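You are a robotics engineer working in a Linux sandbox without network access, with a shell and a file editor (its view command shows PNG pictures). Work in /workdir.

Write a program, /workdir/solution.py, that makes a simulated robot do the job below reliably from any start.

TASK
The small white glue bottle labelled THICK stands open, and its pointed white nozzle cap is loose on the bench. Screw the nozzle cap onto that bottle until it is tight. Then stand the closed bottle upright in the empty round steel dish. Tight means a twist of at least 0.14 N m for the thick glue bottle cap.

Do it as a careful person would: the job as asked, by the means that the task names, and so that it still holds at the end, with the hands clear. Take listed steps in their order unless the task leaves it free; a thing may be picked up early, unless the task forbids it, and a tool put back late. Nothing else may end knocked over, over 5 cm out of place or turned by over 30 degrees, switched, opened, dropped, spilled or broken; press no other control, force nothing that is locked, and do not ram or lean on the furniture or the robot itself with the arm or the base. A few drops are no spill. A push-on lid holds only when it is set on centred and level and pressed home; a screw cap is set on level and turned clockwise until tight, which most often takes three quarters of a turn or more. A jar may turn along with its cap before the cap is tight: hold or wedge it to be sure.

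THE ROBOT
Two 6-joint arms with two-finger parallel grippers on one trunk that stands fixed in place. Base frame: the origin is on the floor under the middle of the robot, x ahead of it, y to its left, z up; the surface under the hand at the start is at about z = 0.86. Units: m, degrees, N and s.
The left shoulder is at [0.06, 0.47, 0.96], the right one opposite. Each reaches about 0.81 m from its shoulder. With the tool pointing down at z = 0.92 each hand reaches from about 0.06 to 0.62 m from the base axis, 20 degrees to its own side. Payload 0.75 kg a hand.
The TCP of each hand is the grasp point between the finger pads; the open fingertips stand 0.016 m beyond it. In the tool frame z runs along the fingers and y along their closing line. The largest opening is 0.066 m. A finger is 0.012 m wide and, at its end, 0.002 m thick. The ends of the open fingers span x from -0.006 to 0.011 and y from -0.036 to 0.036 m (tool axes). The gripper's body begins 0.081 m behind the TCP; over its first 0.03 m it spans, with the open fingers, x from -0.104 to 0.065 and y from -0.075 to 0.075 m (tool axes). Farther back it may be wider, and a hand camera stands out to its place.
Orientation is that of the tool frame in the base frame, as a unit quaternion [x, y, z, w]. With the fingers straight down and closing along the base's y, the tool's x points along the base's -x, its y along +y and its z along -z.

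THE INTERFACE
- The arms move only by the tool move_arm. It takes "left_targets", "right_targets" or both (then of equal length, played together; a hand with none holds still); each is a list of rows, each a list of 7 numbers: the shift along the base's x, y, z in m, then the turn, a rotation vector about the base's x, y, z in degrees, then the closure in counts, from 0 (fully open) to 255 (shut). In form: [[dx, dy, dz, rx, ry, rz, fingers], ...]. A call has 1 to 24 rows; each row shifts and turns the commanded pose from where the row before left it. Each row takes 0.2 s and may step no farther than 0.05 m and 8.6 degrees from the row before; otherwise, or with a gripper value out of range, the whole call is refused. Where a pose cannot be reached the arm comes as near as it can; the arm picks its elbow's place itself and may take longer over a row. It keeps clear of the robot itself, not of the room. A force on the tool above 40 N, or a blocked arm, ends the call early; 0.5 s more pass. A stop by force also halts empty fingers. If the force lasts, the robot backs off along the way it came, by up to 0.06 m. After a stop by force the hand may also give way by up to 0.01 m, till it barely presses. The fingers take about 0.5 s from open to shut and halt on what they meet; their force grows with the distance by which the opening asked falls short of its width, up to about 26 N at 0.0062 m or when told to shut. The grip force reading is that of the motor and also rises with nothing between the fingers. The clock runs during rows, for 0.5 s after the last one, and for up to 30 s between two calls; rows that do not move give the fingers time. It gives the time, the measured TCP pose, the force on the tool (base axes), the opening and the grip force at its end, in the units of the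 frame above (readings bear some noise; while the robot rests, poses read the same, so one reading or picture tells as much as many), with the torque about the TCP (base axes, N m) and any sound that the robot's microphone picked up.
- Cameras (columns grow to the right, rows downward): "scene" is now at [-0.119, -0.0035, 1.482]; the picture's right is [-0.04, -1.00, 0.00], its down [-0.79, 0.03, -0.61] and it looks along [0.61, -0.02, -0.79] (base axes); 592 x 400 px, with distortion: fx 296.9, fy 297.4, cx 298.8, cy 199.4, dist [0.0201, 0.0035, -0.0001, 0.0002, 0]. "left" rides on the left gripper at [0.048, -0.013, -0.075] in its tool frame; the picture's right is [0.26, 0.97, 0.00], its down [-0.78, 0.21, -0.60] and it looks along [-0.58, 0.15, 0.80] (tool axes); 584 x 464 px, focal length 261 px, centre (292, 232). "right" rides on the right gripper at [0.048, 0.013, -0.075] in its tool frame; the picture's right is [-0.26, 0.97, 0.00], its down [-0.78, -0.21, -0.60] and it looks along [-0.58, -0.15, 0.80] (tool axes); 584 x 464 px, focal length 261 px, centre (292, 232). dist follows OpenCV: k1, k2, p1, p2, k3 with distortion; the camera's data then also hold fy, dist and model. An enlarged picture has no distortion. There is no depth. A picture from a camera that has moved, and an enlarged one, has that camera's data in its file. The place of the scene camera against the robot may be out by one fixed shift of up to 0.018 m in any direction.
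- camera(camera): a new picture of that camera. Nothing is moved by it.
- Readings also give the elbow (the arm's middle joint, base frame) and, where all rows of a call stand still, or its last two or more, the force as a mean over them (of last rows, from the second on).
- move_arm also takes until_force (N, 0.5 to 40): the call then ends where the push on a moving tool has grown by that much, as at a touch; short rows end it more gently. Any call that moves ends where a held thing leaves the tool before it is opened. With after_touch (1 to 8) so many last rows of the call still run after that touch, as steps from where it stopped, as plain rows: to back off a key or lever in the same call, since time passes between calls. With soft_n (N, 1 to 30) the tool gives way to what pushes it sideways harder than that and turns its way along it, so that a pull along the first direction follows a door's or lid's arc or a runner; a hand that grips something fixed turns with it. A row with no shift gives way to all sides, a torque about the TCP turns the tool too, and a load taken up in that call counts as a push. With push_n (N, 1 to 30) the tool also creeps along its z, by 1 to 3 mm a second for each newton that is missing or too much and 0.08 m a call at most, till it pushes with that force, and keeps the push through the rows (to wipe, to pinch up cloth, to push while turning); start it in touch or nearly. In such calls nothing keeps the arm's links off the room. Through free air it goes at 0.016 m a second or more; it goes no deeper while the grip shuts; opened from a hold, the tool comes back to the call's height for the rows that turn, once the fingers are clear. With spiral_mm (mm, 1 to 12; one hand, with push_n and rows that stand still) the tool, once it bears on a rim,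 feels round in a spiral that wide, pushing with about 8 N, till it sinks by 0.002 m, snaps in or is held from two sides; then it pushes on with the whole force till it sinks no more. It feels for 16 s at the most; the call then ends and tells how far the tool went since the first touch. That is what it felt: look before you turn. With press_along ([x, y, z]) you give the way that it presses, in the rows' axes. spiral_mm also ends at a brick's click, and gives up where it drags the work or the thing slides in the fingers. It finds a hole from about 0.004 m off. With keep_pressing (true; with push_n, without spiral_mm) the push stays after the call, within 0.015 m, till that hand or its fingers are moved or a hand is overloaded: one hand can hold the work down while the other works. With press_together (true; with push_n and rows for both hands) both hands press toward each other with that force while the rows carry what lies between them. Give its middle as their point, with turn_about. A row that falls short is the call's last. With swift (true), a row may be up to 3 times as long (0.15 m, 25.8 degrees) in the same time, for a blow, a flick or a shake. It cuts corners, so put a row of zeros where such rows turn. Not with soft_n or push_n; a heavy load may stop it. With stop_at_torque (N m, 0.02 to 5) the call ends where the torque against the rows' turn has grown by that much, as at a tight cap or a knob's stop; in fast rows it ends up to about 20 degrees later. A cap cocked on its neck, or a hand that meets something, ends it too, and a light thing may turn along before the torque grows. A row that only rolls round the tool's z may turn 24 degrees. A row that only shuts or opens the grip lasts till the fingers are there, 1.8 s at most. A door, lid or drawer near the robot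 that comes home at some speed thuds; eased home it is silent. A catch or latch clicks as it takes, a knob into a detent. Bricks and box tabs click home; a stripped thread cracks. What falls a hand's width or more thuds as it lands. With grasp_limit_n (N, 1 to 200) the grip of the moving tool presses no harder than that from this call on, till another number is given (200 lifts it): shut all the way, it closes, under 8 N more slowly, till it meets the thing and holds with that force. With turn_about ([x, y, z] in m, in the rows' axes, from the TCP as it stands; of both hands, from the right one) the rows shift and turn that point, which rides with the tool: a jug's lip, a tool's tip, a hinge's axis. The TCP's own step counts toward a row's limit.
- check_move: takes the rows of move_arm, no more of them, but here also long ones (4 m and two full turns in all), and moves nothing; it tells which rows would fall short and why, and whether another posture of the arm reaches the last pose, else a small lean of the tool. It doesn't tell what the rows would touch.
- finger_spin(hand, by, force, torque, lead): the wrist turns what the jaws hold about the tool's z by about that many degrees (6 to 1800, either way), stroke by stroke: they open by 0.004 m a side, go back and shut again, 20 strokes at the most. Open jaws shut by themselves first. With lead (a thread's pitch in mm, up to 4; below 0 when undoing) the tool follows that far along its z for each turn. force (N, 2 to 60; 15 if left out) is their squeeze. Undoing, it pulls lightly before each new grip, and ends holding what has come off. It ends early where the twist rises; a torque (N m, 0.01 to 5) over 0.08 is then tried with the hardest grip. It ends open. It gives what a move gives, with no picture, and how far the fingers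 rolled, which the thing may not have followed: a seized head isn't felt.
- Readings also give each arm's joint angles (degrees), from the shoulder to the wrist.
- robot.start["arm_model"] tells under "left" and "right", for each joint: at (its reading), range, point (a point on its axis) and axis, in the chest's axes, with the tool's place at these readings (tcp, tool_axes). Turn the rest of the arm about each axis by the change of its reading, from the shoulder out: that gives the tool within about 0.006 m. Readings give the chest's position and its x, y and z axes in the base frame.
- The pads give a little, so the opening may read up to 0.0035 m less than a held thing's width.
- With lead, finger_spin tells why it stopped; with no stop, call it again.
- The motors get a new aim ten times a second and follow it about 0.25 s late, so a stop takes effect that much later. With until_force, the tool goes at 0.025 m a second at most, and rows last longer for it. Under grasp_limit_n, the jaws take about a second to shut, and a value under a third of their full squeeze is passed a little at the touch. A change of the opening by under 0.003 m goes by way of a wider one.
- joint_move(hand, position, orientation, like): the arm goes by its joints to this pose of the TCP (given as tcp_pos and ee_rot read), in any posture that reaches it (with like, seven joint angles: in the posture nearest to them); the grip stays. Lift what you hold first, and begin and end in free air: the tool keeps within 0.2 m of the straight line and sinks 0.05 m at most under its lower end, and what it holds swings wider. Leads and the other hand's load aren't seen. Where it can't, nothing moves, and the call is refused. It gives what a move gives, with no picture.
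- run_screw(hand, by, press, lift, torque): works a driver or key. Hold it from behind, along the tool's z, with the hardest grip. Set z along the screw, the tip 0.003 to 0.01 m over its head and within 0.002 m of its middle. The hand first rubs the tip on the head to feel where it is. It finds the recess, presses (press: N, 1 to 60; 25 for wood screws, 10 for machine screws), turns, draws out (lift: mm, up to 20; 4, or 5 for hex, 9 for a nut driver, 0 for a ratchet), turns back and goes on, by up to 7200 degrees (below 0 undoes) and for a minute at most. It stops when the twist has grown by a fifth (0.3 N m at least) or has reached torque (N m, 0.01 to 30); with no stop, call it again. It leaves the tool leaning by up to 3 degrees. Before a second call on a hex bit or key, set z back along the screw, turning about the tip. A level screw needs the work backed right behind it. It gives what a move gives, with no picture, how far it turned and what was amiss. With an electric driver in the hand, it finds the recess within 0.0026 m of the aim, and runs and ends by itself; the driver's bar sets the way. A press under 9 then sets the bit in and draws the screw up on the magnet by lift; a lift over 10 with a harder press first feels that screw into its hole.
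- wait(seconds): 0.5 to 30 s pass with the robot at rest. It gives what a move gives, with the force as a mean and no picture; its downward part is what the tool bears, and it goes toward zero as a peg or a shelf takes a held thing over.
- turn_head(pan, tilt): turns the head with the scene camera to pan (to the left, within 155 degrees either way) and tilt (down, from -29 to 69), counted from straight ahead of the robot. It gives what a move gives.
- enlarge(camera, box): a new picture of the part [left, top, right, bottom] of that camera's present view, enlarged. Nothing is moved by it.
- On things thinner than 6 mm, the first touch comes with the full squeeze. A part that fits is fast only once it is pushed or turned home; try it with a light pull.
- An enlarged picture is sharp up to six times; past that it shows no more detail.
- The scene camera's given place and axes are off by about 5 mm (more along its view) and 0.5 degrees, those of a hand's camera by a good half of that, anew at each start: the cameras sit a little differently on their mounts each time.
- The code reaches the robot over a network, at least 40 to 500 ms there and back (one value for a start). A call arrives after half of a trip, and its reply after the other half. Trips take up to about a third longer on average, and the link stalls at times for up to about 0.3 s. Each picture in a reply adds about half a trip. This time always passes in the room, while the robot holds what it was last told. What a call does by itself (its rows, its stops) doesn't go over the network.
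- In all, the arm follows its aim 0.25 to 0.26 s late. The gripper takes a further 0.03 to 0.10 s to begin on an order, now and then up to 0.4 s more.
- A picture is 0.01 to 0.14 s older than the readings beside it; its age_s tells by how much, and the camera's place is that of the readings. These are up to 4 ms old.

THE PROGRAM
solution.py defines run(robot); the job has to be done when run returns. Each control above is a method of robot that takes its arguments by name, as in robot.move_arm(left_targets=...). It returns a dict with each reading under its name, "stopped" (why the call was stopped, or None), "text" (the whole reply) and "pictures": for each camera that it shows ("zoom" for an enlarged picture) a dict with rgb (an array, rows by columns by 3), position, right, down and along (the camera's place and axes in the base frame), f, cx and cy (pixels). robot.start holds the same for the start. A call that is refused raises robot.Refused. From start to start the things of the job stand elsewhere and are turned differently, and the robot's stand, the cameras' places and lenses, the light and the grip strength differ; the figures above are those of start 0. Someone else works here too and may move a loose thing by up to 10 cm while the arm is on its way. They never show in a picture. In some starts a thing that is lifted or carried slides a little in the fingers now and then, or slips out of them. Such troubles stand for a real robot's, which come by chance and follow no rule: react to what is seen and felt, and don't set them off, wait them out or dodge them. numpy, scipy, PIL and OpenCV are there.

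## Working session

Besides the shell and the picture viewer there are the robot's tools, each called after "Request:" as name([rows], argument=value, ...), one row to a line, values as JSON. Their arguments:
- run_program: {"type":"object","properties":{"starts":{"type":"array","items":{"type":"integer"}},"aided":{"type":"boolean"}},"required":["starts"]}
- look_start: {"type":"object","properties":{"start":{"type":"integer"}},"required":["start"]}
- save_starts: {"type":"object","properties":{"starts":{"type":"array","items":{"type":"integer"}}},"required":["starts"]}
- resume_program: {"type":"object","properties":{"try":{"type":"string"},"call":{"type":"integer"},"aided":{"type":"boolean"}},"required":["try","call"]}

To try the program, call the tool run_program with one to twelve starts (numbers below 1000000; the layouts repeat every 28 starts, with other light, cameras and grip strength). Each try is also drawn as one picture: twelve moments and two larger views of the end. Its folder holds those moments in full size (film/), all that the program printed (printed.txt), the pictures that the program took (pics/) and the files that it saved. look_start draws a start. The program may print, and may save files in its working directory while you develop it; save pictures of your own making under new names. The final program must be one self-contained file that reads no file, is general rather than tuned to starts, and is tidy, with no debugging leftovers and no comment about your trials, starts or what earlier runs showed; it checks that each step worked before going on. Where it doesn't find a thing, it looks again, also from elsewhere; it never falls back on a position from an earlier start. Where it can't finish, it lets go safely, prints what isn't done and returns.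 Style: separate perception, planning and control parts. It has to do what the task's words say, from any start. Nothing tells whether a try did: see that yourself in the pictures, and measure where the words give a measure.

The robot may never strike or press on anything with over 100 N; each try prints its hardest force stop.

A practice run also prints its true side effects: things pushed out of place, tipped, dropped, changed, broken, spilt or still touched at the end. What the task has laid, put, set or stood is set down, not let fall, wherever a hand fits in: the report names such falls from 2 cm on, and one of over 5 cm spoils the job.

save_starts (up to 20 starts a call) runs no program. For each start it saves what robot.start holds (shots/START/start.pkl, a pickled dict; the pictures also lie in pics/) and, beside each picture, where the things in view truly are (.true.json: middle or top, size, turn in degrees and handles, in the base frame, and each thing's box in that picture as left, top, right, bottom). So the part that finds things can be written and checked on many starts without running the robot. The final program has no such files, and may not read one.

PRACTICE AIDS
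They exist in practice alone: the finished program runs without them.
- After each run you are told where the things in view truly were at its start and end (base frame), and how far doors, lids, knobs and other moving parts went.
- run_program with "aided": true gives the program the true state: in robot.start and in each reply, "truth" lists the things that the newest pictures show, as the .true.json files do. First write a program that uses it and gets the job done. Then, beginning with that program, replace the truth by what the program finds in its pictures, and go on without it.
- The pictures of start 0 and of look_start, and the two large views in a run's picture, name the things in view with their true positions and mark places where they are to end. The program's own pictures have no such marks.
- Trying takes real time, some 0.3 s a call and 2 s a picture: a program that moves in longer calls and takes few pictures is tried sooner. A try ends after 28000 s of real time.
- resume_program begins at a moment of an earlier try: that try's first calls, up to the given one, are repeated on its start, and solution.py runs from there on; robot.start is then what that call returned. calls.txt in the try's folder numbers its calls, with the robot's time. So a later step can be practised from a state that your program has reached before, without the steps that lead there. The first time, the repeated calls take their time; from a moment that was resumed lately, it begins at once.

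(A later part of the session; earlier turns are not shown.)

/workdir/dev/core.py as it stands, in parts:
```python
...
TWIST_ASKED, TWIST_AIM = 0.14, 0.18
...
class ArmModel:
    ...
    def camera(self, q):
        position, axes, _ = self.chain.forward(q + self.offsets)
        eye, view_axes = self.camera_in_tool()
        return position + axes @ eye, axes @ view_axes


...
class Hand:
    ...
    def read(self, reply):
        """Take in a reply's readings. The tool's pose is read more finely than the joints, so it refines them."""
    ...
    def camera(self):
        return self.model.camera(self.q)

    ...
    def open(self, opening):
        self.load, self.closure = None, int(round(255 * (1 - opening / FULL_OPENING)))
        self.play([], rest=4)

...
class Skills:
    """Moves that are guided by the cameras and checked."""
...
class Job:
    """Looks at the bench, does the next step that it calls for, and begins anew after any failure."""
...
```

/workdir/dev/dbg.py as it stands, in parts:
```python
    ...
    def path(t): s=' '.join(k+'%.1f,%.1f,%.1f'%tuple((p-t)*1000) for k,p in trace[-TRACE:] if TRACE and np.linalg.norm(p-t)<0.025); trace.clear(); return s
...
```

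Request:
run_program(starts=[141,142,143,144,145,146,147,148,149,150,151,152])

```text
start 141: the program ran to its end; ended at 427 s after 280 calls; force stops 0; side effects: none; picture: runs/045_start141/film.png
truly, at the start (base frame, m): thick glue bottle middle [0.442, -0.179, 0.889], turned -81.0 degrees; screw dish top [0.403, 0.254, 0.862], turned -43.0 degrees; thick glue bottle cap middle [0.4, -0.13, 0.881], turned -90.0 degrees; steel screw dish middle [0.403, 0.254, 0.869], turned -43.0 degrees; green battery middle [0.56, -0.135, 0.887], turned -90.0 degrees; black spare pickup middle [0.59, -0.21, 0.873], turned -90.0 degrees; soldering iron middle [0.691, -0.335, 0.904], turned 0.0 degrees; soldering iron stand middle [0.68, -0.335, 0.889], turned -90.0 degrees
truly, at the end (base frame, m): thick glue bottle middle [0.404, 0.251, 0.893], turned -50.0 degrees; screw dish top [0.404, 0.254, 0.862], turned -43.0 degrees; thick glue bottle cap middle [0.404, 0.251, 0.935], turned 39.0 degrees; steel screw dish middle [0.404, 0.254, 0.869], turned -43.0 degrees; pickup screw middle [0.56, 0.492, 0.865], turned -90.0 degrees; pickup screw middle [0.56, 0.522, 0.865], turned -90.0 degrees; guitar bridge middle [0.595, 0.485, 0.869], turned -10.0 degrees; felt oil pad middle [0.585, 0.68, 0.877], turned -90.0 degrees; pickup selector switch middle [0.65, 0.316, 0.967], turned to -0.0 degrees (shut -22.0, open 22.0); green buffing compound bar middle [0.653, 0.432, 0.871], turned -84.0 degrees; soldering iron cord middle [0.66, -0.475, 0.868]; soldering iron middle [0.691, -0.335, 0.904], turned 0.0 degrees; old toothbrush middle [0.665, 0.58, 0.871], turned -88.0 degrees; black spare pickup middle [0.59, -0.21, 0.873], turned -90.0 degrees
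truly, parts that move: pickup selector switch turns from -22 (shut) to 22 (open) degrees: -0 at the start, -0 to -0 on the way, -0 at the end; tailpiece turns from 0 (shut) to 110 (open) degrees: -0 at the start, -0 to -0 on the way, -0 at the end; bass thumbwheel turns from 0 (shut) to 360 (open) degrees: 0 at the start, 0 to 0 on the way, 0 at the end; top tool chest drawer slides from 0 (shut) to 375 (open) mm: 0 at the start, 0 to 0 on the way, 0 at the end; second tool chest drawer slides from 0 (shut) to 375 (open) mm: 0 at the start, 0 to 0 on the way, 0 at the end; treble thumbwheel turns from 0 (shut) to 360 (open) degrees: 0 at the start, 0 to 0 on the way, 0 at the end; neck volume knob turns from 0 (shut) to 300 (open) degrees: 0 at the start, 0 to 0 on the way, 0 at the end
Beginning anew: the bottle stands badly for setting the cap on.
The cap is turned to a twist of 0.31 N m.
Done: the bottle is closed tight and stands in the dish.

start 142: the program ran to its end; ended at 283 s after 221 calls; force stops 0; side effects: none; picture: runs/045_start142/film.png
truly, at the start (base frame, m): thick glue bottle middle [0.46, -0.136, 0.889], turned -176.0 degrees; screw dish top [0.396, -0.025, 0.862], turned 80.0 degrees; steel screw dish middle [0.396, -0.025, 0.869], turned 80.0 degrees; thick glue bottle cap middle [0.4, -0.13, 0.881], turned -90.0 degrees; green battery middle [0.56, -0.135, 0.887], turned -90.0 degrees; black spare pickup middle [0.59, -0.21, 0.873], turned -90.0 degrees; soldering iron middle [0.691, -0.335, 0.904], turned 0.0 degrees; bass thumbwheel middle [0.711, 0.112, 0.971], turned to 0.0 degrees (shut 0.0, open 360.0)
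truly, at the end (base frame, m): thick glue bottle middle [0.395, -0.027, 0.893], turned 1.0 degrees; screw dish top [0.396, -0.028, 0.862], turned 75.0 degrees; pickup screw middle [0.56, 0.492, 0.865], turned -90.0 degrees; pickup screw middle [0.56, 0.522, 0.865], turned -90.0 degrees; guitar bridge middle [0.595, 0.485, 0.869], turned -10.0 degrees; felt oil pad middle [0.585, 0.68, 0.877], turned -90.0 degrees; green buffing compound bar middle [0.653, 0.432, 0.871], turned -84.0 degrees; soldering iron cord middle [0.66, -0.475, 0.868]; soldering iron middle [0.691, -0.335, 0.904], turned 0.0 degrees; black spare pickup middle [0.59, -0.21, 0.873], turned -90.0 degrees; old toothbrush middle [0.665, 0.58, 0.871], turned -88.0 degrees
truly, parts that move: bass thumbwheel turns from 0 (shut) to 360 (open) degrees: 0 at the start, 0 to 0 on the way, 0 at the end; tailpiece turns from 0 (shut) to 110 (open) degrees: -0 at the start, -0 to -0 on the way, -0 at the end; top tool chest drawer slides from 0 (shut) to 375 (open) mm: 0 at the start, 0 to 0 on the way, 0 at the end; treble thumbwheel turns from 0 (shut) to 360 (open) degrees: 0 at the start, 0 to 0 on the way, 0 at the end
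The cap is turned to a twist of 0.29 N m.
Done: the bottle is closed tight and stands in the dish.

start 143: the program ran to its end; ended at 252 s after 195 calls; force stops 0; side effects: none; picture: runs/045_start143/film.png
truly, at the start (base frame, m): thick glue bottle middle [0.264, -0.068, 0.889], turned -143.0 degrees; screw dish top [0.282, 0.089, 0.862], turned -38.0 degrees; steel screw dish middle [0.282, 0.089, 0.869], turned -38.0 degrees; thick glue bottle cap middle [0.35, -0.13, 0.881], turned -90.0 degrees; green battery middle [0.51, -0.135, 0.887], turned -90.0 degrees; black spare pickup middle [0.54, -0.21, 0.873], turned -90.0 degrees; bass thumbwheel middle [0.661, 0.112, 0.971], turned to 0.0 degrees (shut 0.0, open 360.0); soldering iron middle [0.641, -0.335, 0.904], turned 0.0 degrees; soldering iron stand middle [0.63, -0.335, 0.889], turned -90.0 degrees; tailpiece middle [0.7, -0.01, 0.966], turned to -0.0 degrees (shut 0.0, open 110.0); black test probe middle [0.665, -0.258, 0.868], turned 180.0 degrees; red test probe middle [0.671, -0.236, 0.868], turned 180.0 degrees
truly, at the end (base frame, m): thick glue bottle middle [0.283, 0.088, 0.893], turned -83.0 degrees; screw dish top [0.282, 0.089, 0.862], turned -39.0 degrees; pickup screw middle [0.51, 0.492, 0.865], turned -90.0 degrees; pickup screw middle [0.51, 0.522, 0.865], turned -90.0 degrees; guitar bridge middle [0.545, 0.485, 0.869], turned -10.0 degrees; thick glue bottle cap middle [0.283, 0.088, 0.935], turned 175.0 degrees; felt oil pad middle [0.535, 0.68, 0.877], turned -90.0 degrees; green buffing compound bar middle [0.603, 0.432, 0.871], turned -84.0 degrees; soldering iron cord middle [0.61, -0.475, 0.868]; steel screw dish middle [0.282, 0.089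, 0.869], turned -39.0 degrees; soldering iron middle [0.641, -0.335, 0.904], turned 0.0 degrees; black spare pickup middle [0.54, -0.21, 0.873], turned -90.0 degrees; old toothbrush middle [0.615, 0.58, 0.871], turned -88.0 degrees
truly, parts that move: bass thumbwheel turns from 0 (shut) to 360 (open) degrees: 0 at the start, 0 to 0 on the way, 0 at the end; tailpiece turns from 0 (shut) to 110 (open) degrees: -0 at the start, -0 to -0 on the way, -0 at the end; top tool chest drawer slides from 0 (shut) to 375 (open) mm: 0 at the start, 0 to 0 on the way, 0 at the end; treble thumbwheel turns from 0 (shut) to 360 (open) degrees: 0 at the start, 0 to 0 on the way, 0 at the end; neck volume knob turns from 0 (shut) to 300 (open) degrees: 0 at the start, 0 to 0 on the way, 0 at the end
The cap is turned to a twist of 0.32 N m.
Done: the bottle is closed tight and stands in the dish.

start 144: the program ran to its end; ended at 305 s after 223 calls; force stops 0; side effects: none; picture: runs/045_start144/film.png
truly, at the start (base frame, m): thick glue bottle middle [0.322, 0.048, 0.889], turned -170.0 degrees; screw dish top [0.384, 0.222, 0.862], turned 95.0 degrees; steel screw dish middle [0.384, 0.222, 0.869], turned 95.0 degrees; thick glue bottle cap middle [0.4, -0.13, 0.881], turned -90.0 degrees; green battery middle [0.56, -0.135, 0.887], turned -90.0 degrees; pickup selector switch middle [0.65, 0.316, 0.967], turned to -0.0 degrees (shut -22.0, open 22.0); black spare pickup middle [0.59, -0.21, 0.873], turned -90.0 degrees; bass thumbwheel middle [0.711, 0.112, 0.971], turned to 0.0 degrees (shut 0.0, open 360.0)
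truly, at the end (base frame, m): thick glue bottle middle [0.384, 0.221, 0.893], turned -20.0 degrees; screw dish top [0.385, 0.222, 0.862], turned 94.0 degrees; thick glue bottle cap middle [0.384, 0.221, 0.935], turned -110.0 degrees; steel screw dish middle [0.385, 0.222, 0.869], turned 94.0 degrees; pickup screw middle [0.56, 0.492, 0.865], turned -90.0 degrees; pickup screw middle [0.56, 0.522, 0.865], turned -90.0 degrees; guitar bridge middle [0.595, 0.485, 0.869], turned -10.0 degrees; pickup selector switch middle [0.65, 0.316, 0.967], turned to -0.0 degrees (shut -22.0, open 22.0); felt oil pad middle [0.585, 0.68, 0.877], turned -90.0 degrees; green buffing compound bar middle [0.653, 0.432, 0.871], turned -84.0 degrees; soldering iron cord middle [0.66, -0.475, 0.868]; soldering iron middle [0.691, -0.335, 0.904], turned 0.0 degrees; old toothbrush middle [0.665, 0.58, 0.871], turned -88.0 degrees; black spare pickup middle [0.59, -0.21, 0.873], turned -90.0 degrees
truly, parts that move: pickup selector switch turns from -22 (shut) to 22 (open) degrees: -0 at the start, -0 to -0 on the way, -0 at the end; bass thumbwheel turns from 0 (shut) to 360 (open) degrees: 0 at the start, 0 to 0 on the way, 0 at the end; tailpiece turns from 0 (shut) to 110 (open) degrees: -0 at the start, -0 to -0 on the way, -0 at the end; treble thumbwheel turns from 0 (shut) to 360 (open) degrees: 0 at the start, 0 to 0 on the way, 0 at the end
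Beginning anew: the right camera does not show the bottle where it should be.
The cap is turned to a twist of 0.38 N m.
Done: the bottle is closed tight and stands in the dish.

start 145: the program ran to its end; ended at 350 s after 235 calls; force stops 0; side effects: none; picture: runs/045_start145/film.png
truly, at the start (base frame, m): thick glue bottle middle [0.455, -0.139, 0.889], turned 171.0 degrees; screw dish top [0.367, 0.144, 0.862], turned 60.0 degrees; steel screw dish middle [0.367, 0.144, 0.869], turned 60.0 degrees; thick glue bottle cap middle [0.35, -0.13, 0.881], turned -90.0 degrees; green battery middle [0.51, -0.135, 0.887], turned -90.0 degrees; black spare pickup middle [0.54, -0.21, 0.873], turned -90.0 degrees; bass thumbwheel middle [0.661, 0.112, 0.971], turned to 0.0 degrees (shut 0.0, open 360.0); soldering iron middle [0.641, -0.335, 0.904], turned 0.0 degrees; pickup selector switch middle [0.6, 0.316, 0.967], turned to -0.0 degrees (shut -22.0, open 22.0); soldering iron stand middle [0.63, -0.335, 0.889], turned -90.0 degrees
truly, at the end (base frame, m): thick glue bottle middle [0.369, 0.143, 0.893], turned -39.0 degrees; screw dish top [0.368, 0.143, 0.862], turned 60.0 degrees; pickup screw middle [0.51, 0.492, 0.865], turned -90.0 degrees; pickup screw middle [0.51, 0.522, 0.865], turned -90.0 degrees; guitar bridge middle [0.545, 0.485, 0.869], turned -10.0 degrees; thick glue bottle cap middle [0.369, 0.143, 0.935], turned 103.0 degrees; steel screw dish middle [0.368, 0.143, 0.869], turned 60.0 degrees; pickup selector switch middle [0.6, 0.316, 0.967], turned to -0.0 degrees (shut -22.0, open 22.0); felt oil pad middle [0.535, 0.68, 0.877], turned -90.0 degrees; green buffing compound bar middle [0.603, 0.432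, 0.871], turned -84.0 degrees; soldering iron cord middle [0.61, -0.475, 0.868]; soldering iron middle [0.641, -0.335, 0.904], turned 0.0 degrees; black spare pickup middle [0.54, -0.21, 0.873], turned -90.0 degrees; old toothbrush middle [0.615, 0.58, 0.871], turned -88.0 degrees
truly, parts that move: bass thumbwheel turns from 0 (shut) to 360 (open) degrees: 0 at the start, 0 to 0 on the way, 0 at the end; pickup selector switch turns from -22 (shut) to 22 (open) degrees: -0 at the start, -0 to -0 on the way, -0 at the end; tailpiece turns from 0 (shut) to 110 (open) degrees: -0 at the start, -0 to -0 on the way, -0 at the end; top tool chest drawer slides from 0 (shut) to 375 (open) mm: 0 at the start, 0 to 0 on the way, 0 at the end; treble thumbwheel turns from 0 (shut) to 360 (open) degrees: 0 at the start, 0 to 0 on the way, 0 at the end; neck volume knob turns from 0 (shut) to 300 (open) degrees: 0 at the start, 0 to 0 on the way, 0 at the end
The cap is turned to a twist of 0.32 N m.
Done: the bottle is closed tight and stands in the dish.

start 146: the program ran to its end; ended at 254 s after 205 calls; force stops 0; side effects: none; picture: runs/045_start146/film.png
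truly, at the start (base frame, m): thick glue bottle middle [0.259, 0.024, 0.889], turned -127.0 degrees; screw dish top [0.268, 0.145, 0.862], turned 171.0 degrees; thick glue bottle cap middle [0.35, -0.13, 0.881], turned -90.0 degrees; steel screw dish middle [0.268, 0.145, 0.869], turned 171.0 degrees; green battery middle [0.51, -0.135, 0.887], turned -90.0 degrees; black spare pickup middle [0.54, -0.21, 0.873], turned -90.0 degrees; pickup selector switch middle [0.6, 0.316, 0.967], turned to -0.0 degrees (shut -22.0, open 22.0); bass thumbwheel middle [0.661, 0.112, 0.971], turned to 0.0 degrees (shut 0.0, open 360.0); tailpiece middle [0.7, -0.01, 0.966], turned to -0.0 degrees (shut 0.0, open 110.0); gold guitar middle [0.7, 0.398, 0.926], turned -90.0 degrees; soldering iron middle [0.641, -0.335, 0.904], turned 0.0 degrees
truly, at the end (base frame, m): thick glue bottle middle [0.268, 0.145, 0.893], turned -108.0 degrees; screw dish top [0.268, 0.145, 0.862], turned 171.0 degrees; pickup screw middle [0.51, 0.491, 0.865], turned -90.0 degrees; pickup screw middle [0.51, 0.521, 0.865], turned -90.0 degrees; thick glue bottle cap middle [0.268, 0.145, 0.935], turned 131.0 degrees; guitar bridge middle [0.545, 0.485, 0.869], turned -10.0 degrees; steel screw dish middle [0.268, 0.145, 0.869], turned 171.0 degrees; felt oil pad middle [0.535, 0.68, 0.877], turned -90.0 degrees; pickup selector switch middle [0.6, 0.316, 0.967], turned to -0.0 degrees (shut -22.0, open 22.0); green buffing compound bar middle [0.603, 0.432, 0.871], turned -84.0 degrees; soldering iron cord middle [0.61, -0.475, 0.868]; soldering iron middle [0.641, -0.335, 0.904], turned 0.0 degrees; old toothbrush middle [0.615, 0.58, 0.871], turned -88.0 degrees; black spare pickup middle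 [0.54, -0.21, 0.873], turned -90.0 degrees
truly, parts that move: pickup selector switch turns from -22 (shut) to 22 (open) degrees: -0 at the start, -0 to -0 on the way, -0 at the end; bass thumbwheel turns from 0 (shut) to 360 (open) degrees: 0 at the start, 0 to 0 on the way, 0 at the end; tailpiece turns from 0 (shut) to 110 (open) degrees: -0 at the start, -0 to -0 on the way, -0 at the end; treble thumbwheel turns from 0 (shut) to 360 (open) degrees: 0 at the start, 0 to 0 on the way, 0 at the end; neck volume knob turns from 0 (shut) to 300 (open) degrees: 0 at the start, 0 to 0 on the way, 0 at the end
The cap is turned to a twist of 0.27 N m.
Done: the bottle is closed tight and stands in the dish.

start 147: the program ran to its end; ended at 291 s after 230 calls; force stops 0; side effects: none; picture: runs/045_start147/film.png
truly, at the start (base frame, m): thick glue bottle middle [0.368, -0.004, 0.889], turned -3.0 degrees; screw dish top [0.379, 0.109, 0.862], turned -152.0 degrees; thick glue bottle cap middle [0.35, -0.13, 0.881], turned -90.0 degrees; steel screw dish middle [0.379, 0.109, 0.869], turned -152.0 degrees; green battery middle [0.51, -0.135, 0.887], turned -90.0 degrees; black spare pickup middle [0.54, -0.21, 0.873], turned -90.0 degrees; soldering iron middle [0.641, -0.335, 0.904], turned 0.0 degrees; pickup selector switch middle [0.6, 0.316, 0.967], turned to -0.0 degrees (shut -22.0, open 22.0); bass thumbwheel middle [0.661, 0.112, 0.971], turned to 0.0 degrees (shut 0.0, open 360.0); soldering iron stand middle [0.63, -0.335, 0.889], turned -90.0 degrees; black test probe middle [0.665, -0.258, 0.868], turned 180.0 degrees; red test probe middle [0.671, -0.236, 0.868], turned 180.0 degrees; tailpiece middle [0.7, -0.01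, 0.966], turned to -0.0 degrees (shut 0.0, open 110.0)
truly, at the end (base frame, m): thick glue bottle middle [0.38, 0.108, 0.893], turned 40.0 degrees; screw dish top [0.379, 0.109, 0.862], turned -152.0 degrees; pickup screw middle [0.51, 0.491, 0.865], turned -90.0 degrees; pickup screw middle [0.51, 0.521, 0.865], turned -90.0 degrees; guitar bridge middle [0.545, 0.485, 0.869], turned -10.0 degrees; felt oil pad middle [0.535, 0.68, 0.877], turned -90.0 degrees; pickup selector switch middle [0.6, 0.316, 0.967], turned to -0.0 degrees (shut -22.0, open 22.0); thick glue bottle cap middle [0.38, 0.108, 0.935], turned 122.0 degrees; green buffing compound bar middle [0.603, 0.432, 0.871], turned -84.0 degrees; soldering iron cord middle [0.61, -0.475, 0.868]; steel screw dish middle [0.379, 0.109, 0.869], turned -152.0 degrees; soldering iron middle [0.641, -0.335, 0.904], turned 0.0 degrees; old toothbrush middle [0.615, 0.58, 0.871], turned -88.0 degrees; black spare pickup middle [0.54, -0.21, 0.873], turned -90.0 degrees
truly, parts that move: pickup selector switch turns from -22 (shut) to 22 (open) degrees: -0 at the start, -0 to -0 on the way, -0 at the end; bass thumbwheel turns from 0 (shut) to 360 (open) degrees: 0 at the start, 0 to 0 on the way, 0 at the end; tailpiece turns from 0 (shut) to 110 (open) degrees: -0 at the start, -0 to -0 on the way, -0 at the end; treble thumbwheel turns from 0 (shut) to 360 (open) degrees: 0 at the start, 0 to 0 on the way, 0 at the end; neck volume knob turns from 0 (shut) to 300 (open) degrees: 0 at the start, 0 to 0 on the way, 0 at the end
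The cap is turned to a twist of 0.33 N m.
Done: the bottle is closed tight and stands in the dish.

start 148: the program ran to its end; ended at 345 s after 266 calls; force stops 0; side effects: none; picture: runs/045_start148/film.png
truly, at the start (base frame, m): thick glue bottle middle [0.442, -0.089, 0.889], turned -59.0 degrees; screw dish top [0.358, 0.298, 0.862], turned -41.0 degrees; thick glue bottle cap middle [0.35, -0.08, 0.881], turned -90.0 degrees; steel screw dish middle [0.358, 0.298, 0.869], turned -41.0 degrees; green battery middle [0.51, -0.085, 0.887], turned -90.0 degrees; black spare pickup middle [0.54, -0.16, 0.873], turned -90.0 degrees; bass thumbwheel middle [0.661, 0.162, 0.971], turned to 0.0 degrees (shut 0.0, open 360.0); pickup selector switch middle [0.6, 0.366, 0.967], turned to -0.0 degrees (shut -22.0, open 22.0); tailpiece middle [0.7, 0.04, 0.966], turned to -0.0 degrees (shut 0.0, open 110.0); gold guitar middle [0.7, 0.449, 0.926], turned -90.0 degrees; soldering iron middle [0.641, -0.285, 0.904], turned 0.0 degrees; treble thumbwheel middle [0.739, 0.165, 0.971], turned to 0.0 degrees (shut 0.0, open 360.0)
truly, at the end (base frame, m): thick glue bottle middle [0.359, 0.297, 0.893], turned -86.0 degrees; screw dish top [0.358, 0.298, 0.862], turned -41.0 degrees; thick glue bottle cap middle [0.359, 0.297, 0.935], turned -20.0 degrees; steel screw dish middle [0.358, 0.298, 0.869], turned -41.0 degrees; pickup screw middle [0.51, 0.542, 0.865], turned -90.0 degrees; pickup screw middle [0.51, 0.572, 0.865], turned -90.0 degrees; guitar bridge middle [0.545, 0.535, 0.869], turned -10.0 degrees; pickup selector switch middle [0.6, 0.366, 0.967], turned to -0.0 degrees (shut -22.0, open 22.0); green buffing compound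 bar middle [0.603, 0.482, 0.871], turned -84.0 degrees; soldering iron cord middle [0.61, -0.425, 0.868]; felt oil pad middle [0.535, 0.73, 0.877], turned -90.0 degrees; spare volume pot middle [0.564, -0.675, 0.873], turned -90.0 degrees
truly, parts that move: bass thumbwheel turns from 0 (shut) to 360 (open) degrees: 0 at the start, 0 to 0 on the way, 0 at the end; pickup selector switch turns from -22 (shut) to 22 (open) degrees: -0 at the start, -0 to -0 on the way, -0 at the end; tailpiece turns from 0 (shut) to 110 (open) degrees: -0 at the start, -0 to -0 on the way, -0 at the end; treble thumbwheel turns from 0 (shut) to 360 (open) degrees: 0 at the start, 0 to 0 on the way, 0 at the end; spare pot's shaft turns from 0 (shut) to 300 (open) degrees: 0 at the start, 0 to 0 on the way, 0 at the end; neck volume knob turns from 0 (shut) to 300 (open) degrees: 0 at the start, 0 to 0 on the way, 0 at the end; top tool chest drawer slides from 0 (shut) to 375 (open) mm: 0 at the start, 0 to 0 on the way, 0 at the end; second tool chest drawer slides from 0 (shut) to 375 (open) mm: 0 at the start, 0 to 0 on the way, 0 at the end
Beginning anew: the bottle has been moved.
The cap is turned to a twist of 0.32 N m.
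Done: the bottle is closed tight and stands in the dish.

start 149: the program ran to its end; ended at 294 s after 227 calls; force stops 0; side effects: none; picture: runs/045_start149/film.png
truly, at the start (base frame, m): thick glue bottle middle [0.295, -0.014, 0.889], turned -12.0 degrees; screw dish top [0.32, 0.217, 0.862], turned 105.0 degrees; steel screw dish middle [0.32, 0.217, 0.869], turned 105.0 degrees; thick glue bottle cap middle [0.4, -0.13, 0.881], turned -90.0 degrees; green battery middle [0.56, -0.135, 0.887], turned -90.0 degrees; black spare pickup middle [0.59, -0.21, 0.873], turned -90.0 degrees; pickup selector switch middle [0.65, 0.316, 0.967], turned to -0.0 degrees (shut -22.0, open 22.0); bass thumbwheel middle [0.711, 0.112, 0.971], turned to 0.0 degrees (shut 0.0, open 360.0)
truly, at the end (base frame, m): thick glue bottle middle [0.321, 0.216, 0.893], turned -137.0 degrees; screw dish top [0.32, 0.217, 0.862], turned 105.0 degrees; thick glue bottle cap middle [0.321, 0.216, 0.935], turned -17.0 degrees; steel screw dish middle [0.32, 0.217, 0.869], turned 105.0 degrees; pickup screw middle [0.56, 0.491, 0.865], turned -90.0 degrees; pickup screw middle [0.56, 0.521, 0.865], turned -90.0 degrees; guitar bridge middle [0.595, 0.485, 0.869], turned -10.0 degrees; pickup selector switch middle [0.65, 0.316, 0.967], turned to -0.0 degrees (shut -22.0, open 22.0); felt oil pad middle [0.585, 0.68, 0.877], turned -90.0 degrees; green buffing compound bar middle [0.653, 0.432, 0.871], turned -84.0 degrees; soldering iron cord middle [0.66, -0.475, 0.868]; soldering iron middle [0.691, -0.335, 0.904], turned 0.0 degrees; old toothbrush middle [0.665, 0.58, 0.871], turned -88.0 degrees
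truly, parts that move: pickup selector switch turns from -22 (shut) to 22 (open) degrees: -0 at the start, -0 to -0 on the way, -0 at the end; bass thumbwheel turns from 0 (shut) to 360 (open) degrees: 0 at the start, 0 to 0 on the way, 0 at the end; tailpiece turns from 0 (shut) to 110 (open) degrees: -0 at the start, -0 to -0 on the way, -0 at the end; treble thumbwheel turns from 0 (shut) to 360 (open) degrees: 0 at the start, 0 to 0 on the way, 0 at the end
The cap is turned to a twist of 0.38 N m.
Done: the bottle is closed tight and stands in the dish.

start 150: the program ran to its end; ended at 301 s after 214 calls; force stops 0; side effects: none; picture: runs/045_start150/film.png
truly, at the start (base frame, m): thick glue bottle middle [0.403, -0.053, 0.889], turned 81.0 degrees; screw dish top [0.461, 0.107, 0.862], turned 154.0 degrees; thick glue bottle cap middle [0.45, -0.08, 0.881], turned -90.0 degrees; steel screw dish middle [0.461, 0.107, 0.869], turned 154.0 degrees; green battery middle [0.61, -0.085, 0.887], turned -90.0 degrees; black spare pickup middle [0.64, -0.16, 0.873], turned -90.0 degrees
truly, at the end (base frame, m): thick glue bottle middle [0.461, 0.106, 0.893], turned 74.0 degrees; screw dish top [0.459, 0.108, 0.862], turned 151.0 degrees; pickup screw middle [0.61, 0.541, 0.865], turned -90.0 degrees; pickup screw middle [0.61, 0.571, 0.865], turned -90.0 degrees; guitar bridge middle [0.645, 0.535, 0.869], turned -10.0 degrees; pickup selector switch middle [0.7, 0.366, 0.967], turned to -0.0 degrees (shut -22.0, open 22.0); thick glue bottle cap middle [0.461, 0.106, 0.935], turned -12.0 degrees; green buffing compound bar middle [0.703, 0.482, 0.871], turned -84.0 degrees; steel screw dish middle [0.459, 0.108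, 0.869], turned 151.0 degrees; soldering iron cord middle [0.71, -0.425, 0.868]; felt oil pad middle [0.635, 0.73, 0.877], turned -90.0 degrees; spare volume pot middle [0.664, -0.675, 0.873], turned -90.0 degrees
truly, parts that move: pickup selector switch turns from -22 (shut) to 22 (open) degrees: -0 at the start, -0 to -0 on the way, -0 at the end; tailpiece turns from 0 (shut) to 110 (open) degrees: -0 at the start, -0 to -0 on the way, -0 at the end; bass thumbwheel turns from 0 (shut) to 360 (open) degrees: 0 at the start, 0 to 0 on the way, 0 at the end; top tool chest drawer slides from 0 (shut) to 375 (open) mm: 0 at the start, 0 to 0 on the way, 0 at the end; treble thumbwheel turns from 0 (shut) to 360 (open) degrees: 0 at the start, 0 to 0 on the way, 0 at the end; neck volume knob turns from 0 (shut) to 300 (open) degrees: 0 at the start, 0 to 0 on the way, 0 at the end; spare pot's shaft turns from 0 (shut) to 300 (open) degrees: 0 at the start, 0 to 0 on the way, 0 at the end
The cap is turned to a twist of 0.29 N m.
Done: the bottle is closed tight and stands in the dish.

start 151: the program ran to its end; ended at 279 s after 204 calls; force stops 0; side effects: none; picture: runs/045_start151/film.png
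truly, at the start (base frame, m): thick glue bottle middle [0.405, -0.127, 0.889], turned -73.0 degrees; screw dish top [0.267, 0.115, 0.862], turned 100.0 degrees; steel screw dish middle [0.267, 0.115, 0.869], turned 100.0 degrees; thick glue bottle cap middle [0.35, -0.18, 0.881], turned -90.0 degrees; green battery middle [0.51, -0.185, 0.887], turned -90.0 degrees; black spare pickup middle [0.54, -0.26, 0.873], turned -90.0 degrees; soldering iron middle [0.641, -0.385, 0.904], turned 0.0 degrees; soldering iron stand middle [0.63, -0.385, 0.889], turned -90.0 degrees; black test probe middle [0.665, -0.308, 0.868], turned 180.0 degrees; red test probe middle [0.671, -0.286, 0.868], turned 180.0 degrees; bass thumbwheel middle [0.661, 0.062, 0.971], turned to 0.0 degrees (shut 0.0, open 360.0); pickup selector switch middle [0.6, 0.266, 0.967], turned to -0.0 degrees (shut -22.0, open 22.0); soldering iron cord middle [0.61, -0.525, 0.868]; tailpiece middle [0.7, -0.06, 0.966], turned to -0.0 degrees (shut 0.0, open 110.0); brass wool pot middle [0.755, -0.355, 0.879], turned -90.0 degrees
truly, at the end (base frame, m): thick glue bottle middle [0.268, 0.113, 0.893], turned 160.0 degrees; screw dish top [0.267, 0.115, 0.862], turned 100.0 degrees; pickup screw middle [0.51, 0.471, 0.865], turned -90.0 degrees; pickup screw middle [0.51, 0.441, 0.865], turned -90.0 degrees; guitar bridge middle [0.545, 0.435, 0.869], turned -10.0 degrees; thick glue bottle cap middle [0.268, 0.113, 0.935], turned -37.0 degrees; felt oil pad middle [0.535, 0.63, 0.877], turned -90.0 degrees; steel screw dish middle [0.267, 0.115, 0.869], turned 100.0 degrees; black spare pickup middle [0.54, -0.26, 0.873], turned -90.0 degrees; soldering iron middle [0.641, -0.385, 0.904], turned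 0.0 degrees; green buffing compound bar middle [0.603, 0.382, 0.871], turned -84.0 degrees; soldering iron cord middle [0.61, -0.525, 0.868]; old toothbrush middle [0.615, 0.53, 0.871], turned -88.0 degrees; green battery middle [0.51, -0.185, 0.887], turned -90.0 degrees; pickup selector switch middle [0.6, 0.266, 0.967], turned to -0.0 degrees (shut -22.0, open 22.0); soldering iron stand middle [0.63, -0.385, 0.889], turned -90.0 degrees
truly, parts that move: bass thumbwheel turns from 0 (shut) to 360 (open) degrees: 0 at the start, 0 to 0 on the way, 0 at the end; pickup selector switch turns from -22 (shut) to 22 (open) degrees: -0 at the start, -0 to -0 on the way, -0 at the end; tailpiece turns from 0 (shut) to 110 (open) degrees: -0 at the start, -0 to -0 on the way, -0 at the end; top tool chest drawer slides from 0 (shut) to 375 (open) mm: 0 at the start, 0 to 0 on the way, 0 at the end; treble thumbwheel turns from 0 (shut) to 360 (open) degrees: 0 at the start, 0 to 0 on the way, 0 at the end; neck volume knob turns from 0 (shut) to 300 (open) degrees: 0 at the start, 0 to 0 on the way, 0 at the end
The cap is turned to a twist of 0.39 N m.
Done: the bottle is closed tight and stands in the dish.

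start 152: the program ran to its end; ended at 346 s after 252 calls; force stops 0; side effects: none; picture: runs/045_start152/film.png
truly, at the start (base frame, m): thick glue bottle middle [0.517, -0.003, 0.889], turned 86.0 degrees; screw dish top [0.439, 0.199, 0.862], turned -120.0 degrees; steel screw dish middle [0.439, 0.199, 0.869], turned -120.0 degrees; thick glue bottle cap middle [0.45, -0.08, 0.881], turned -90.0 degrees; green battery middle [0.61, -0.085, 0.887], turned -90.0 degrees; black spare pickup middle [0.64, -0.16, 0.873], turned -90.0 degrees; pickup selector switch middle [0.7, 0.366, 0.967], turned to -0.0 degrees (shut -22.0, open 22.0)
truly, at the end (base frame, m): thick glue bottle middle [0.435, 0.208, 0.893], turned -150.0 degrees; screw dish top [0.436, 0.202, 0.862], turned -120.0 degrees; thick glue bottle cap middle [0.435, 0.208, 0.935], turned 107.0 degrees; pickup screw middle [0.61, 0.541, 0.865], turned -90.0 degrees; steel screw dish middle [0.436, 0.202, 0.869], turned -120.0 degrees; pickup screw middle [0.61, 0.571, 0.865], turned -90.0 degrees; guitar bridge middle [0.645, 0.535, 0.869], turned -10.0 degrees; pickup selector switch middle [0.7, 0.366, 0.967], turned to -0.0 degrees (shut -22.0, open 22.0); green buffing compound bar middle [0.703, 0.482, 0.871], turned -84.0 degrees; soldering iron cord middle [0.71, -0.425, 0.868]; felt oil pad middle [0.635, 0.73, 0.877], turned -90.0 degrees; spare volume pot middle [0.664, -0.675, 0.873], turned -90.0 degrees
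truly, parts that move: pickup selector switch turns from -22 (shut) to 22 (open) degrees: -0 at the start, -0 to -0 on the way, -0 at the end; tailpiece turns from 0 (shut) to 110 (open) degrees: -0 at the start, -0 to -0 on the way, -0 at the end; bass thumbwheel turns from 0 (shut) to 360 (open) degrees: 0 at the start, 0 to 0 on the way, 0 at the end; treble thumbwheel turns from 0 (shut) to 360 (open) degrees: 0 at the start, 0 to 0 on the way, 0 at the end; neck volume knob turns from 0 (shut) to 300 (open) degrees: 0 at the start, 0 to 0 on the way, 0 at the end; top tool chest drawer slides from 0 (shut) to 375 (open) mm: 0 at the start, 0 to 0 on the way, 0 at the end; second tool chest drawer slides from 0 (shut) to 375 (open) mm: 0 at the start, 0 to 0 on the way, 0 at the end; spare pot's shaft turns from 0 (shut) to 300 (open) degrees: 0 at the start, 0 to 0 on the way, 0 at the end
The cap is turned to a twist of 0.25 N m.
Done: the bottle is closed tight and stands in the dish.
```

```bash
cd /workdir; cat > dev/x_check.py <<'EOF'
import sys; sys.path.insert(0,'/workdir/dev')
import core
from core import *
class Stop(Exception): pass
def run(robot):
    job=Job(robot); state={'twist':0.0}
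    stroke,anew=Skills._stroke,Skills._grip_cap_anew
    def yaws():
        t={x['name']:x for x in robot.camera(camera='right')['truth']}
        return t['thick glue bottle cap']['yaw'],t['thick glue bottle']['yaw']
    def s(self,*a):
        r=stroke(self,*a); state['twist']=max(r,state['twist']); return r
    def g(self,*a):
        anew(self,*a)
        if state['twist']>TWIST_AIM:
            c0,b0=yaws()
            r=robot.finger_spin(hand='right',by=90,force=60,torque=0.14)
            c1,b1=yaws()
            print('mine %.2f'%state['twist'],'cap',c0,c1,'bottle',b0,b1,'relative advance',(c0-b0-c1+b1+180)%360-180)
            print(' '.join(l for l in r['text'].split('\n') if not l.startswith(('left_','right_','time','chest','head','truth')))[:330])
            raise Stop
    Skills._stroke,Skills._grip_cap_anew=s,g
    try: job.run()
    except Stop: pass
EOF
cp dev/x_check.py solution.py
```

```text
(no output)
```

Request:
run_program(starts=[117,120,71], aided=true)

```text
start 117: the program ran to its end; ended at 260 s after 221 calls; force stops 0; side effects: thick glue is still touched; picture: runs/046_start117/film.png
truly, at the start (base frame, m): thick glue bottle middle [0.455, -0.139, 0.889], turned 171.0 degrees; screw dish top [0.367, 0.144, 0.862], turned 60.0 degrees; thick glue bottle cap middle [0.35, -0.13, 0.881], turned -90.0 degrees; steel screw dish middle [0.367, 0.144, 0.869], turned 60.0 degrees; green battery middle [0.51, -0.135, 0.887], turned -90.0 degrees; black spare pickup middle [0.54, -0.21, 0.873], turned -90.0 degrees; soldering iron middle [0.641, -0.335, 0.904], turned 0.0 degrees; bass thumbwheel middle [0.661, 0.112, 0.971], turned to 0.0 degrees (shut 0.0, open 360.0); soldering iron stand middle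 [0.63, -0.335, 0.889], turned -90.0 degrees; pickup selector switch middle [0.6, 0.316, 0.967], turned to -0.0 degrees (shut -22.0, open 22.0); black test probe middle [0.665, -0.258, 0.868], turned 180.0 degrees; red test probe middle [0.671, -0.236, 0.868], turned 180.0 degrees; tailpiece middle [0.7, -0.01, 0.966], turned to -0.0 degrees (shut 0.0, open 110.0)
truly, at the end (base frame, m): thick glue bottle middle [0.348, 0.056, 0.925], turned 52.0 degrees; screw dish top [0.367, 0.144, 0.862], turned 60.0 degrees; thick glue bottle cap middle [0.339, 0.033, 0.959], turned -153.0 degrees; steel screw dish middle [0.367, 0.144, 0.869], turned 60.0 degrees; green battery middle [0.51, -0.135, 0.887], turned -90.0 degrees; bass thumbwheel middle [0.661, 0.112, 0.971], turned to 0.0 degrees (shut 0.0, open 360.0); tailpiece middle [0.7, -0.01, 0.966], turned to -0.0 degrees (shut 0.0, open 110.0); pickup selector switch middle [0.6, 0.316, 0.967], turned to -0.0 degrees (shut -22.0, open 22.0); treble thumbwheel middle [0.739, 0.115, 0.971], turned to 0.0 degrees (shut 0.0, open 360.0); gold guitar middle [0.7, 0.398, 0.926], turned -90.0 degrees; braided pickup lead middle [0.737, 0.19, 0.894]; neck pickup middle [0.741, 0.225, 0.982], turned -108.0 degrees; red test probe middle [0.671, -0.236, 0.868], turned 180.0 degrees
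truly, parts that move: bass thumbwheel turns from 0 (shut) to 360 (open) degrees: 0 at the start, 0 to 0 on the way, 0 at the end; pickup selector switch turns from -22 (shut) to 22 (open) degrees: -0 at the start, -0 to -0 on the way, -0 at the end; tailpiece turns from 0 (shut) to 110 (open) degrees: -0 at the start, -0 to -0 on the way, -0 at the end; top tool chest drawer slides from 0 (shut) to 375 (open) mm: 0 at the start, 0 to 0 on the way, 0 at the end; treble thumbwheel turns from 0 (shut) to 360 (open) degrees: 0 at the start, 0 to 0 on the way, 0 at the end; neck volume knob turns from 0 (shut) to 300 (open) degrees: 0 at the start, 0 to 0 on the way, 0 at the end
mine 0.36 cap -153.0 -153.0 bottle 52.0 52.0 relative advance 0.0
fingers rolled: 29.0 strokes: 2 stopped: the twist at the wrist rose to the torque asked for

start 120: the program ran to its end; ended at 259 s after 180 calls; force stops 0; side effects: thick glue is still touched; picture: runs/046_start120/film.png
truly, at the start (base frame, m): thick glue bottle middle [0.442, -0.089, 0.889], turned -59.0 degrees; screw dish top [0.358, 0.298, 0.862], turned -41.0 degrees; thick glue bottle cap middle [0.35, -0.08, 0.881], turned -90.0 degrees; steel screw dish middle [0.358, 0.298, 0.869], turned -41.0 degrees; green battery middle [0.51, -0.085, 0.887], turned -90.0 degrees; black spare pickup middle [0.54, -0.16, 0.873], turned -90.0 degrees; pickup selector switch middle [0.6, 0.366, 0.967], turned to -0.0 degrees (shut -22.0, open 22.0); bass thumbwheel middle [0.661, 0.162, 0.971], turned to 0.0 degrees (shut 0.0, open 360.0); soldering iron middle [0.641, -0.285, 0.904], turned 0.0 degrees; tailpiece middle [0.7, 0.04, 0.966], turned to -0.0 degrees (shut 0.0, open 110.0)
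truly, at the end (base frame, m): thick glue bottle middle [0.356, 0.046, 0.919], turned 161.0 degrees; screw dish top [0.358, 0.298, 0.862], turned -41.0 degrees; thick glue bottle cap middle [0.347, 0.025, 0.955], turned -161.0 degrees; steel screw dish middle [0.358, 0.298, 0.869], turned -41.0 degrees; black spare pickup middle [0.54, -0.16, 0.873], turned -90.0 degrees; bass thumbwheel middle [0.661, 0.162, 0.971], turned to 0.0 degrees (shut 0.0, open 360.0); tailpiece middle [0.7, 0.04, 0.966], turned to -0.0 degrees (shut 0.0, open 110.0); red test probe middle [0.671, -0.186, 0.868], turned 180.0 degrees; treble thumbwheel middle [0.739, 0.165, 0.971], turned to 0.0 degrees (shut 0.0, open 360.0); pickup selector switch middle [0.6, 0.366, 0.967], turned to -0.0 degrees (shut -22.0, open 22.0); soldering iron middle [0.641, -0.285, 0.904], turned 0.0 degrees; soldering iron stand middle [0.63, -0.285, 0.889], turned -90.0 degrees; gold guitar middle [0.7, 0.449, 0.926], turned -90.0 degrees; braided pickup lead middle [0.737, 0.24, 0.894]
truly, parts that move: pickup selector switch turns from -22 (shut) to 22 (open) degrees: -0 at the start, -0 to -0 on the way, -0 at the end; bass thumbwheel turns from 0 (shut) to 360 (open) degrees: 0 at the start, 0 to 0 on the way, 0 at the end; tailpiece turns from 0 (shut) to 110 (open) degrees: -0 at the start, -0 to -0 on the way, -0 at the end; top tool chest drawer slides from 0 (shut) to 375 (open) mm: 0 at the start, 0 to 0 on the way, 0 at the end; spare pot's shaft turns from 0 (shut) to 300 (open) degrees: 0 at the start, 0 to 0 on the way, 0 at the end; treble thumbwheel turns from 0 (shut) to 360 (open) degrees: 0 at the start, 0 to 0 on the way, 0 at the end
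mine 0.28 cap -161.0 -161.0 bottle 161.0 161.0 relative advance 0.0
stopped: the force on the tool changed by as much as was asked; the commanded pose is now the measured one fingers rolled: 25.0 strokes: 1

start 71: the program ran to its end; ended at 279 s after 209 calls; force stops 0; side effects: thick glue is still touched; picture: runs/046_start71/film.png
truly, at the start (base frame, m): thick glue bottle middle [0.439, -0.161, 0.889], turned -77.0 degrees; screw dish top [0.375, 0.192, 0.862], turned -81.0 degrees; thick glue bottle cap middle [0.35, -0.18, 0.881], turned -90.0 degrees; steel screw dish middle [0.375, 0.192, 0.869], turned -81.0 degrees; green battery middle [0.51, -0.185, 0.887], turned -90.0 degrees; black spare pickup middle [0.54, -0.26, 0.873], turned -90.0 degrees; bass thumbwheel middle [0.661, 0.062, 0.971], turned to 0.0 degrees (shut 0.0, open 360.0); pickup selector switch middle [0.6, 0.266, 0.967], turned to -0.0 degrees (shut -22.0, open 22.0); soldering iron middle [0.641, -0.385, 0.904], turned 0.0 degrees; tailpiece middle [0.7, -0.06, 0.966], turned to -0.0 degrees (shut 0.0, open 110.0); soldering iron stand middle [0.63, -0.385, 0.889], turned -90.0 degrees; red test probe middle [0.671, -0.286, 0.868], turned 180.0 degrees; black test probe middle [0.665, -0.308, 0.868], turned 180.0 degrees
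truly, at the end (base frame, m): thick glue bottle middle [0.352, 0.05, 0.929], turned -151.0 degrees; screw dish top [0.375, 0.192, 0.862], turned -81.0 degrees; thick glue bottle cap middle [0.343, 0.028, 0.964], turned -138.0 degrees; steel screw dish middle [0.375, 0.192, 0.869], turned -81.0 degrees; green battery middle [0.51, -0.185, 0.887], turned -90.0 degrees; bass thumbwheel middle [0.661, 0.062, 0.971], turned to 0.0 degrees (shut 0.0, open 360.0); pickup selector switch middle [0.6, 0.266, 0.967], turned to -0.0 degrees (shut -22.0, open 22.0); tailpiece middle [0.7, -0.06, 0.966], turned to -0.0 degrees (shut 0.0, open 110.0); gold guitar middle [0.7, 0.349, 0.926], turned -90.0 degrees; treble thumbwheel middle [0.739, 0.065, 0.971], turned to 0.0 degrees (shut 0.0, open 360.0); braided pickup lead middle [0.737, 0.14, 0.894]; neck pickup middle [0.741, 0.175, 0.982], turned -108.0 degrees; guitar bridge middle [0.545, 0.435, 0.869], turned -10.0 degrees; neck volume knob middle [0.797, 0.032, 0.972], turned to 0.0 degrees (shut 0.0, open 300.0)
truly, parts that move: bass thumbwheel turns from 0 (shut) to 360 (open) degrees: 0 at the start, 0 to 0 on the way, 0 at the end; pickup selector switch turns from -22 (shut) to 22 (open) degrees: -0 at the start, -0 to -0 on the way, -0 at the end; tailpiece turns from 0 (shut) to 110 (open) degrees: -0 at the start, -0 to -0 on the way, -0 at the end; treble thumbwheel turns from 0 (shut) to 360 (open) degrees: 0 at the start, 0 to 0 on the way, 0 at the end; top tool chest drawer slides from 0 (shut) to 375 (open) mm: 0 at the start, 0 to 0 on the way, 0 at the end; neck volume knob turns from 0 (shut) to 300 (open) degrees: 0 at the start, 0 to 0 on the way, 0 at the end
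mine 0.23 cap -133.0 -138.0 bottle -149.0 -151.0 relative advance 3.0
fingers rolled: 11.0 strokes: 2 stopped: the twist at the wrist rose to the torque asked for
```

```bash
cd /workdir && cp bak/src_09/solution.py solution.py && md5sum solution.py bak/src_09/solution.py dev/core.py && wc -l solution.py && python3 -c "import ast;ast.parse(open('solution.py').read());print('ok')" && ls
```

```text
af19df6e0832442fa50e5ce78274b09d  solution.py
af19df6e0832442fa50e5ce78274b09d  bak/src_09/solution.py
af19df6e0832442fa50e5ce78274b09d  dev/core.py
1730 solution.py
ok
bak
dev
pics
runs
shots
solution.py
src
start0
```

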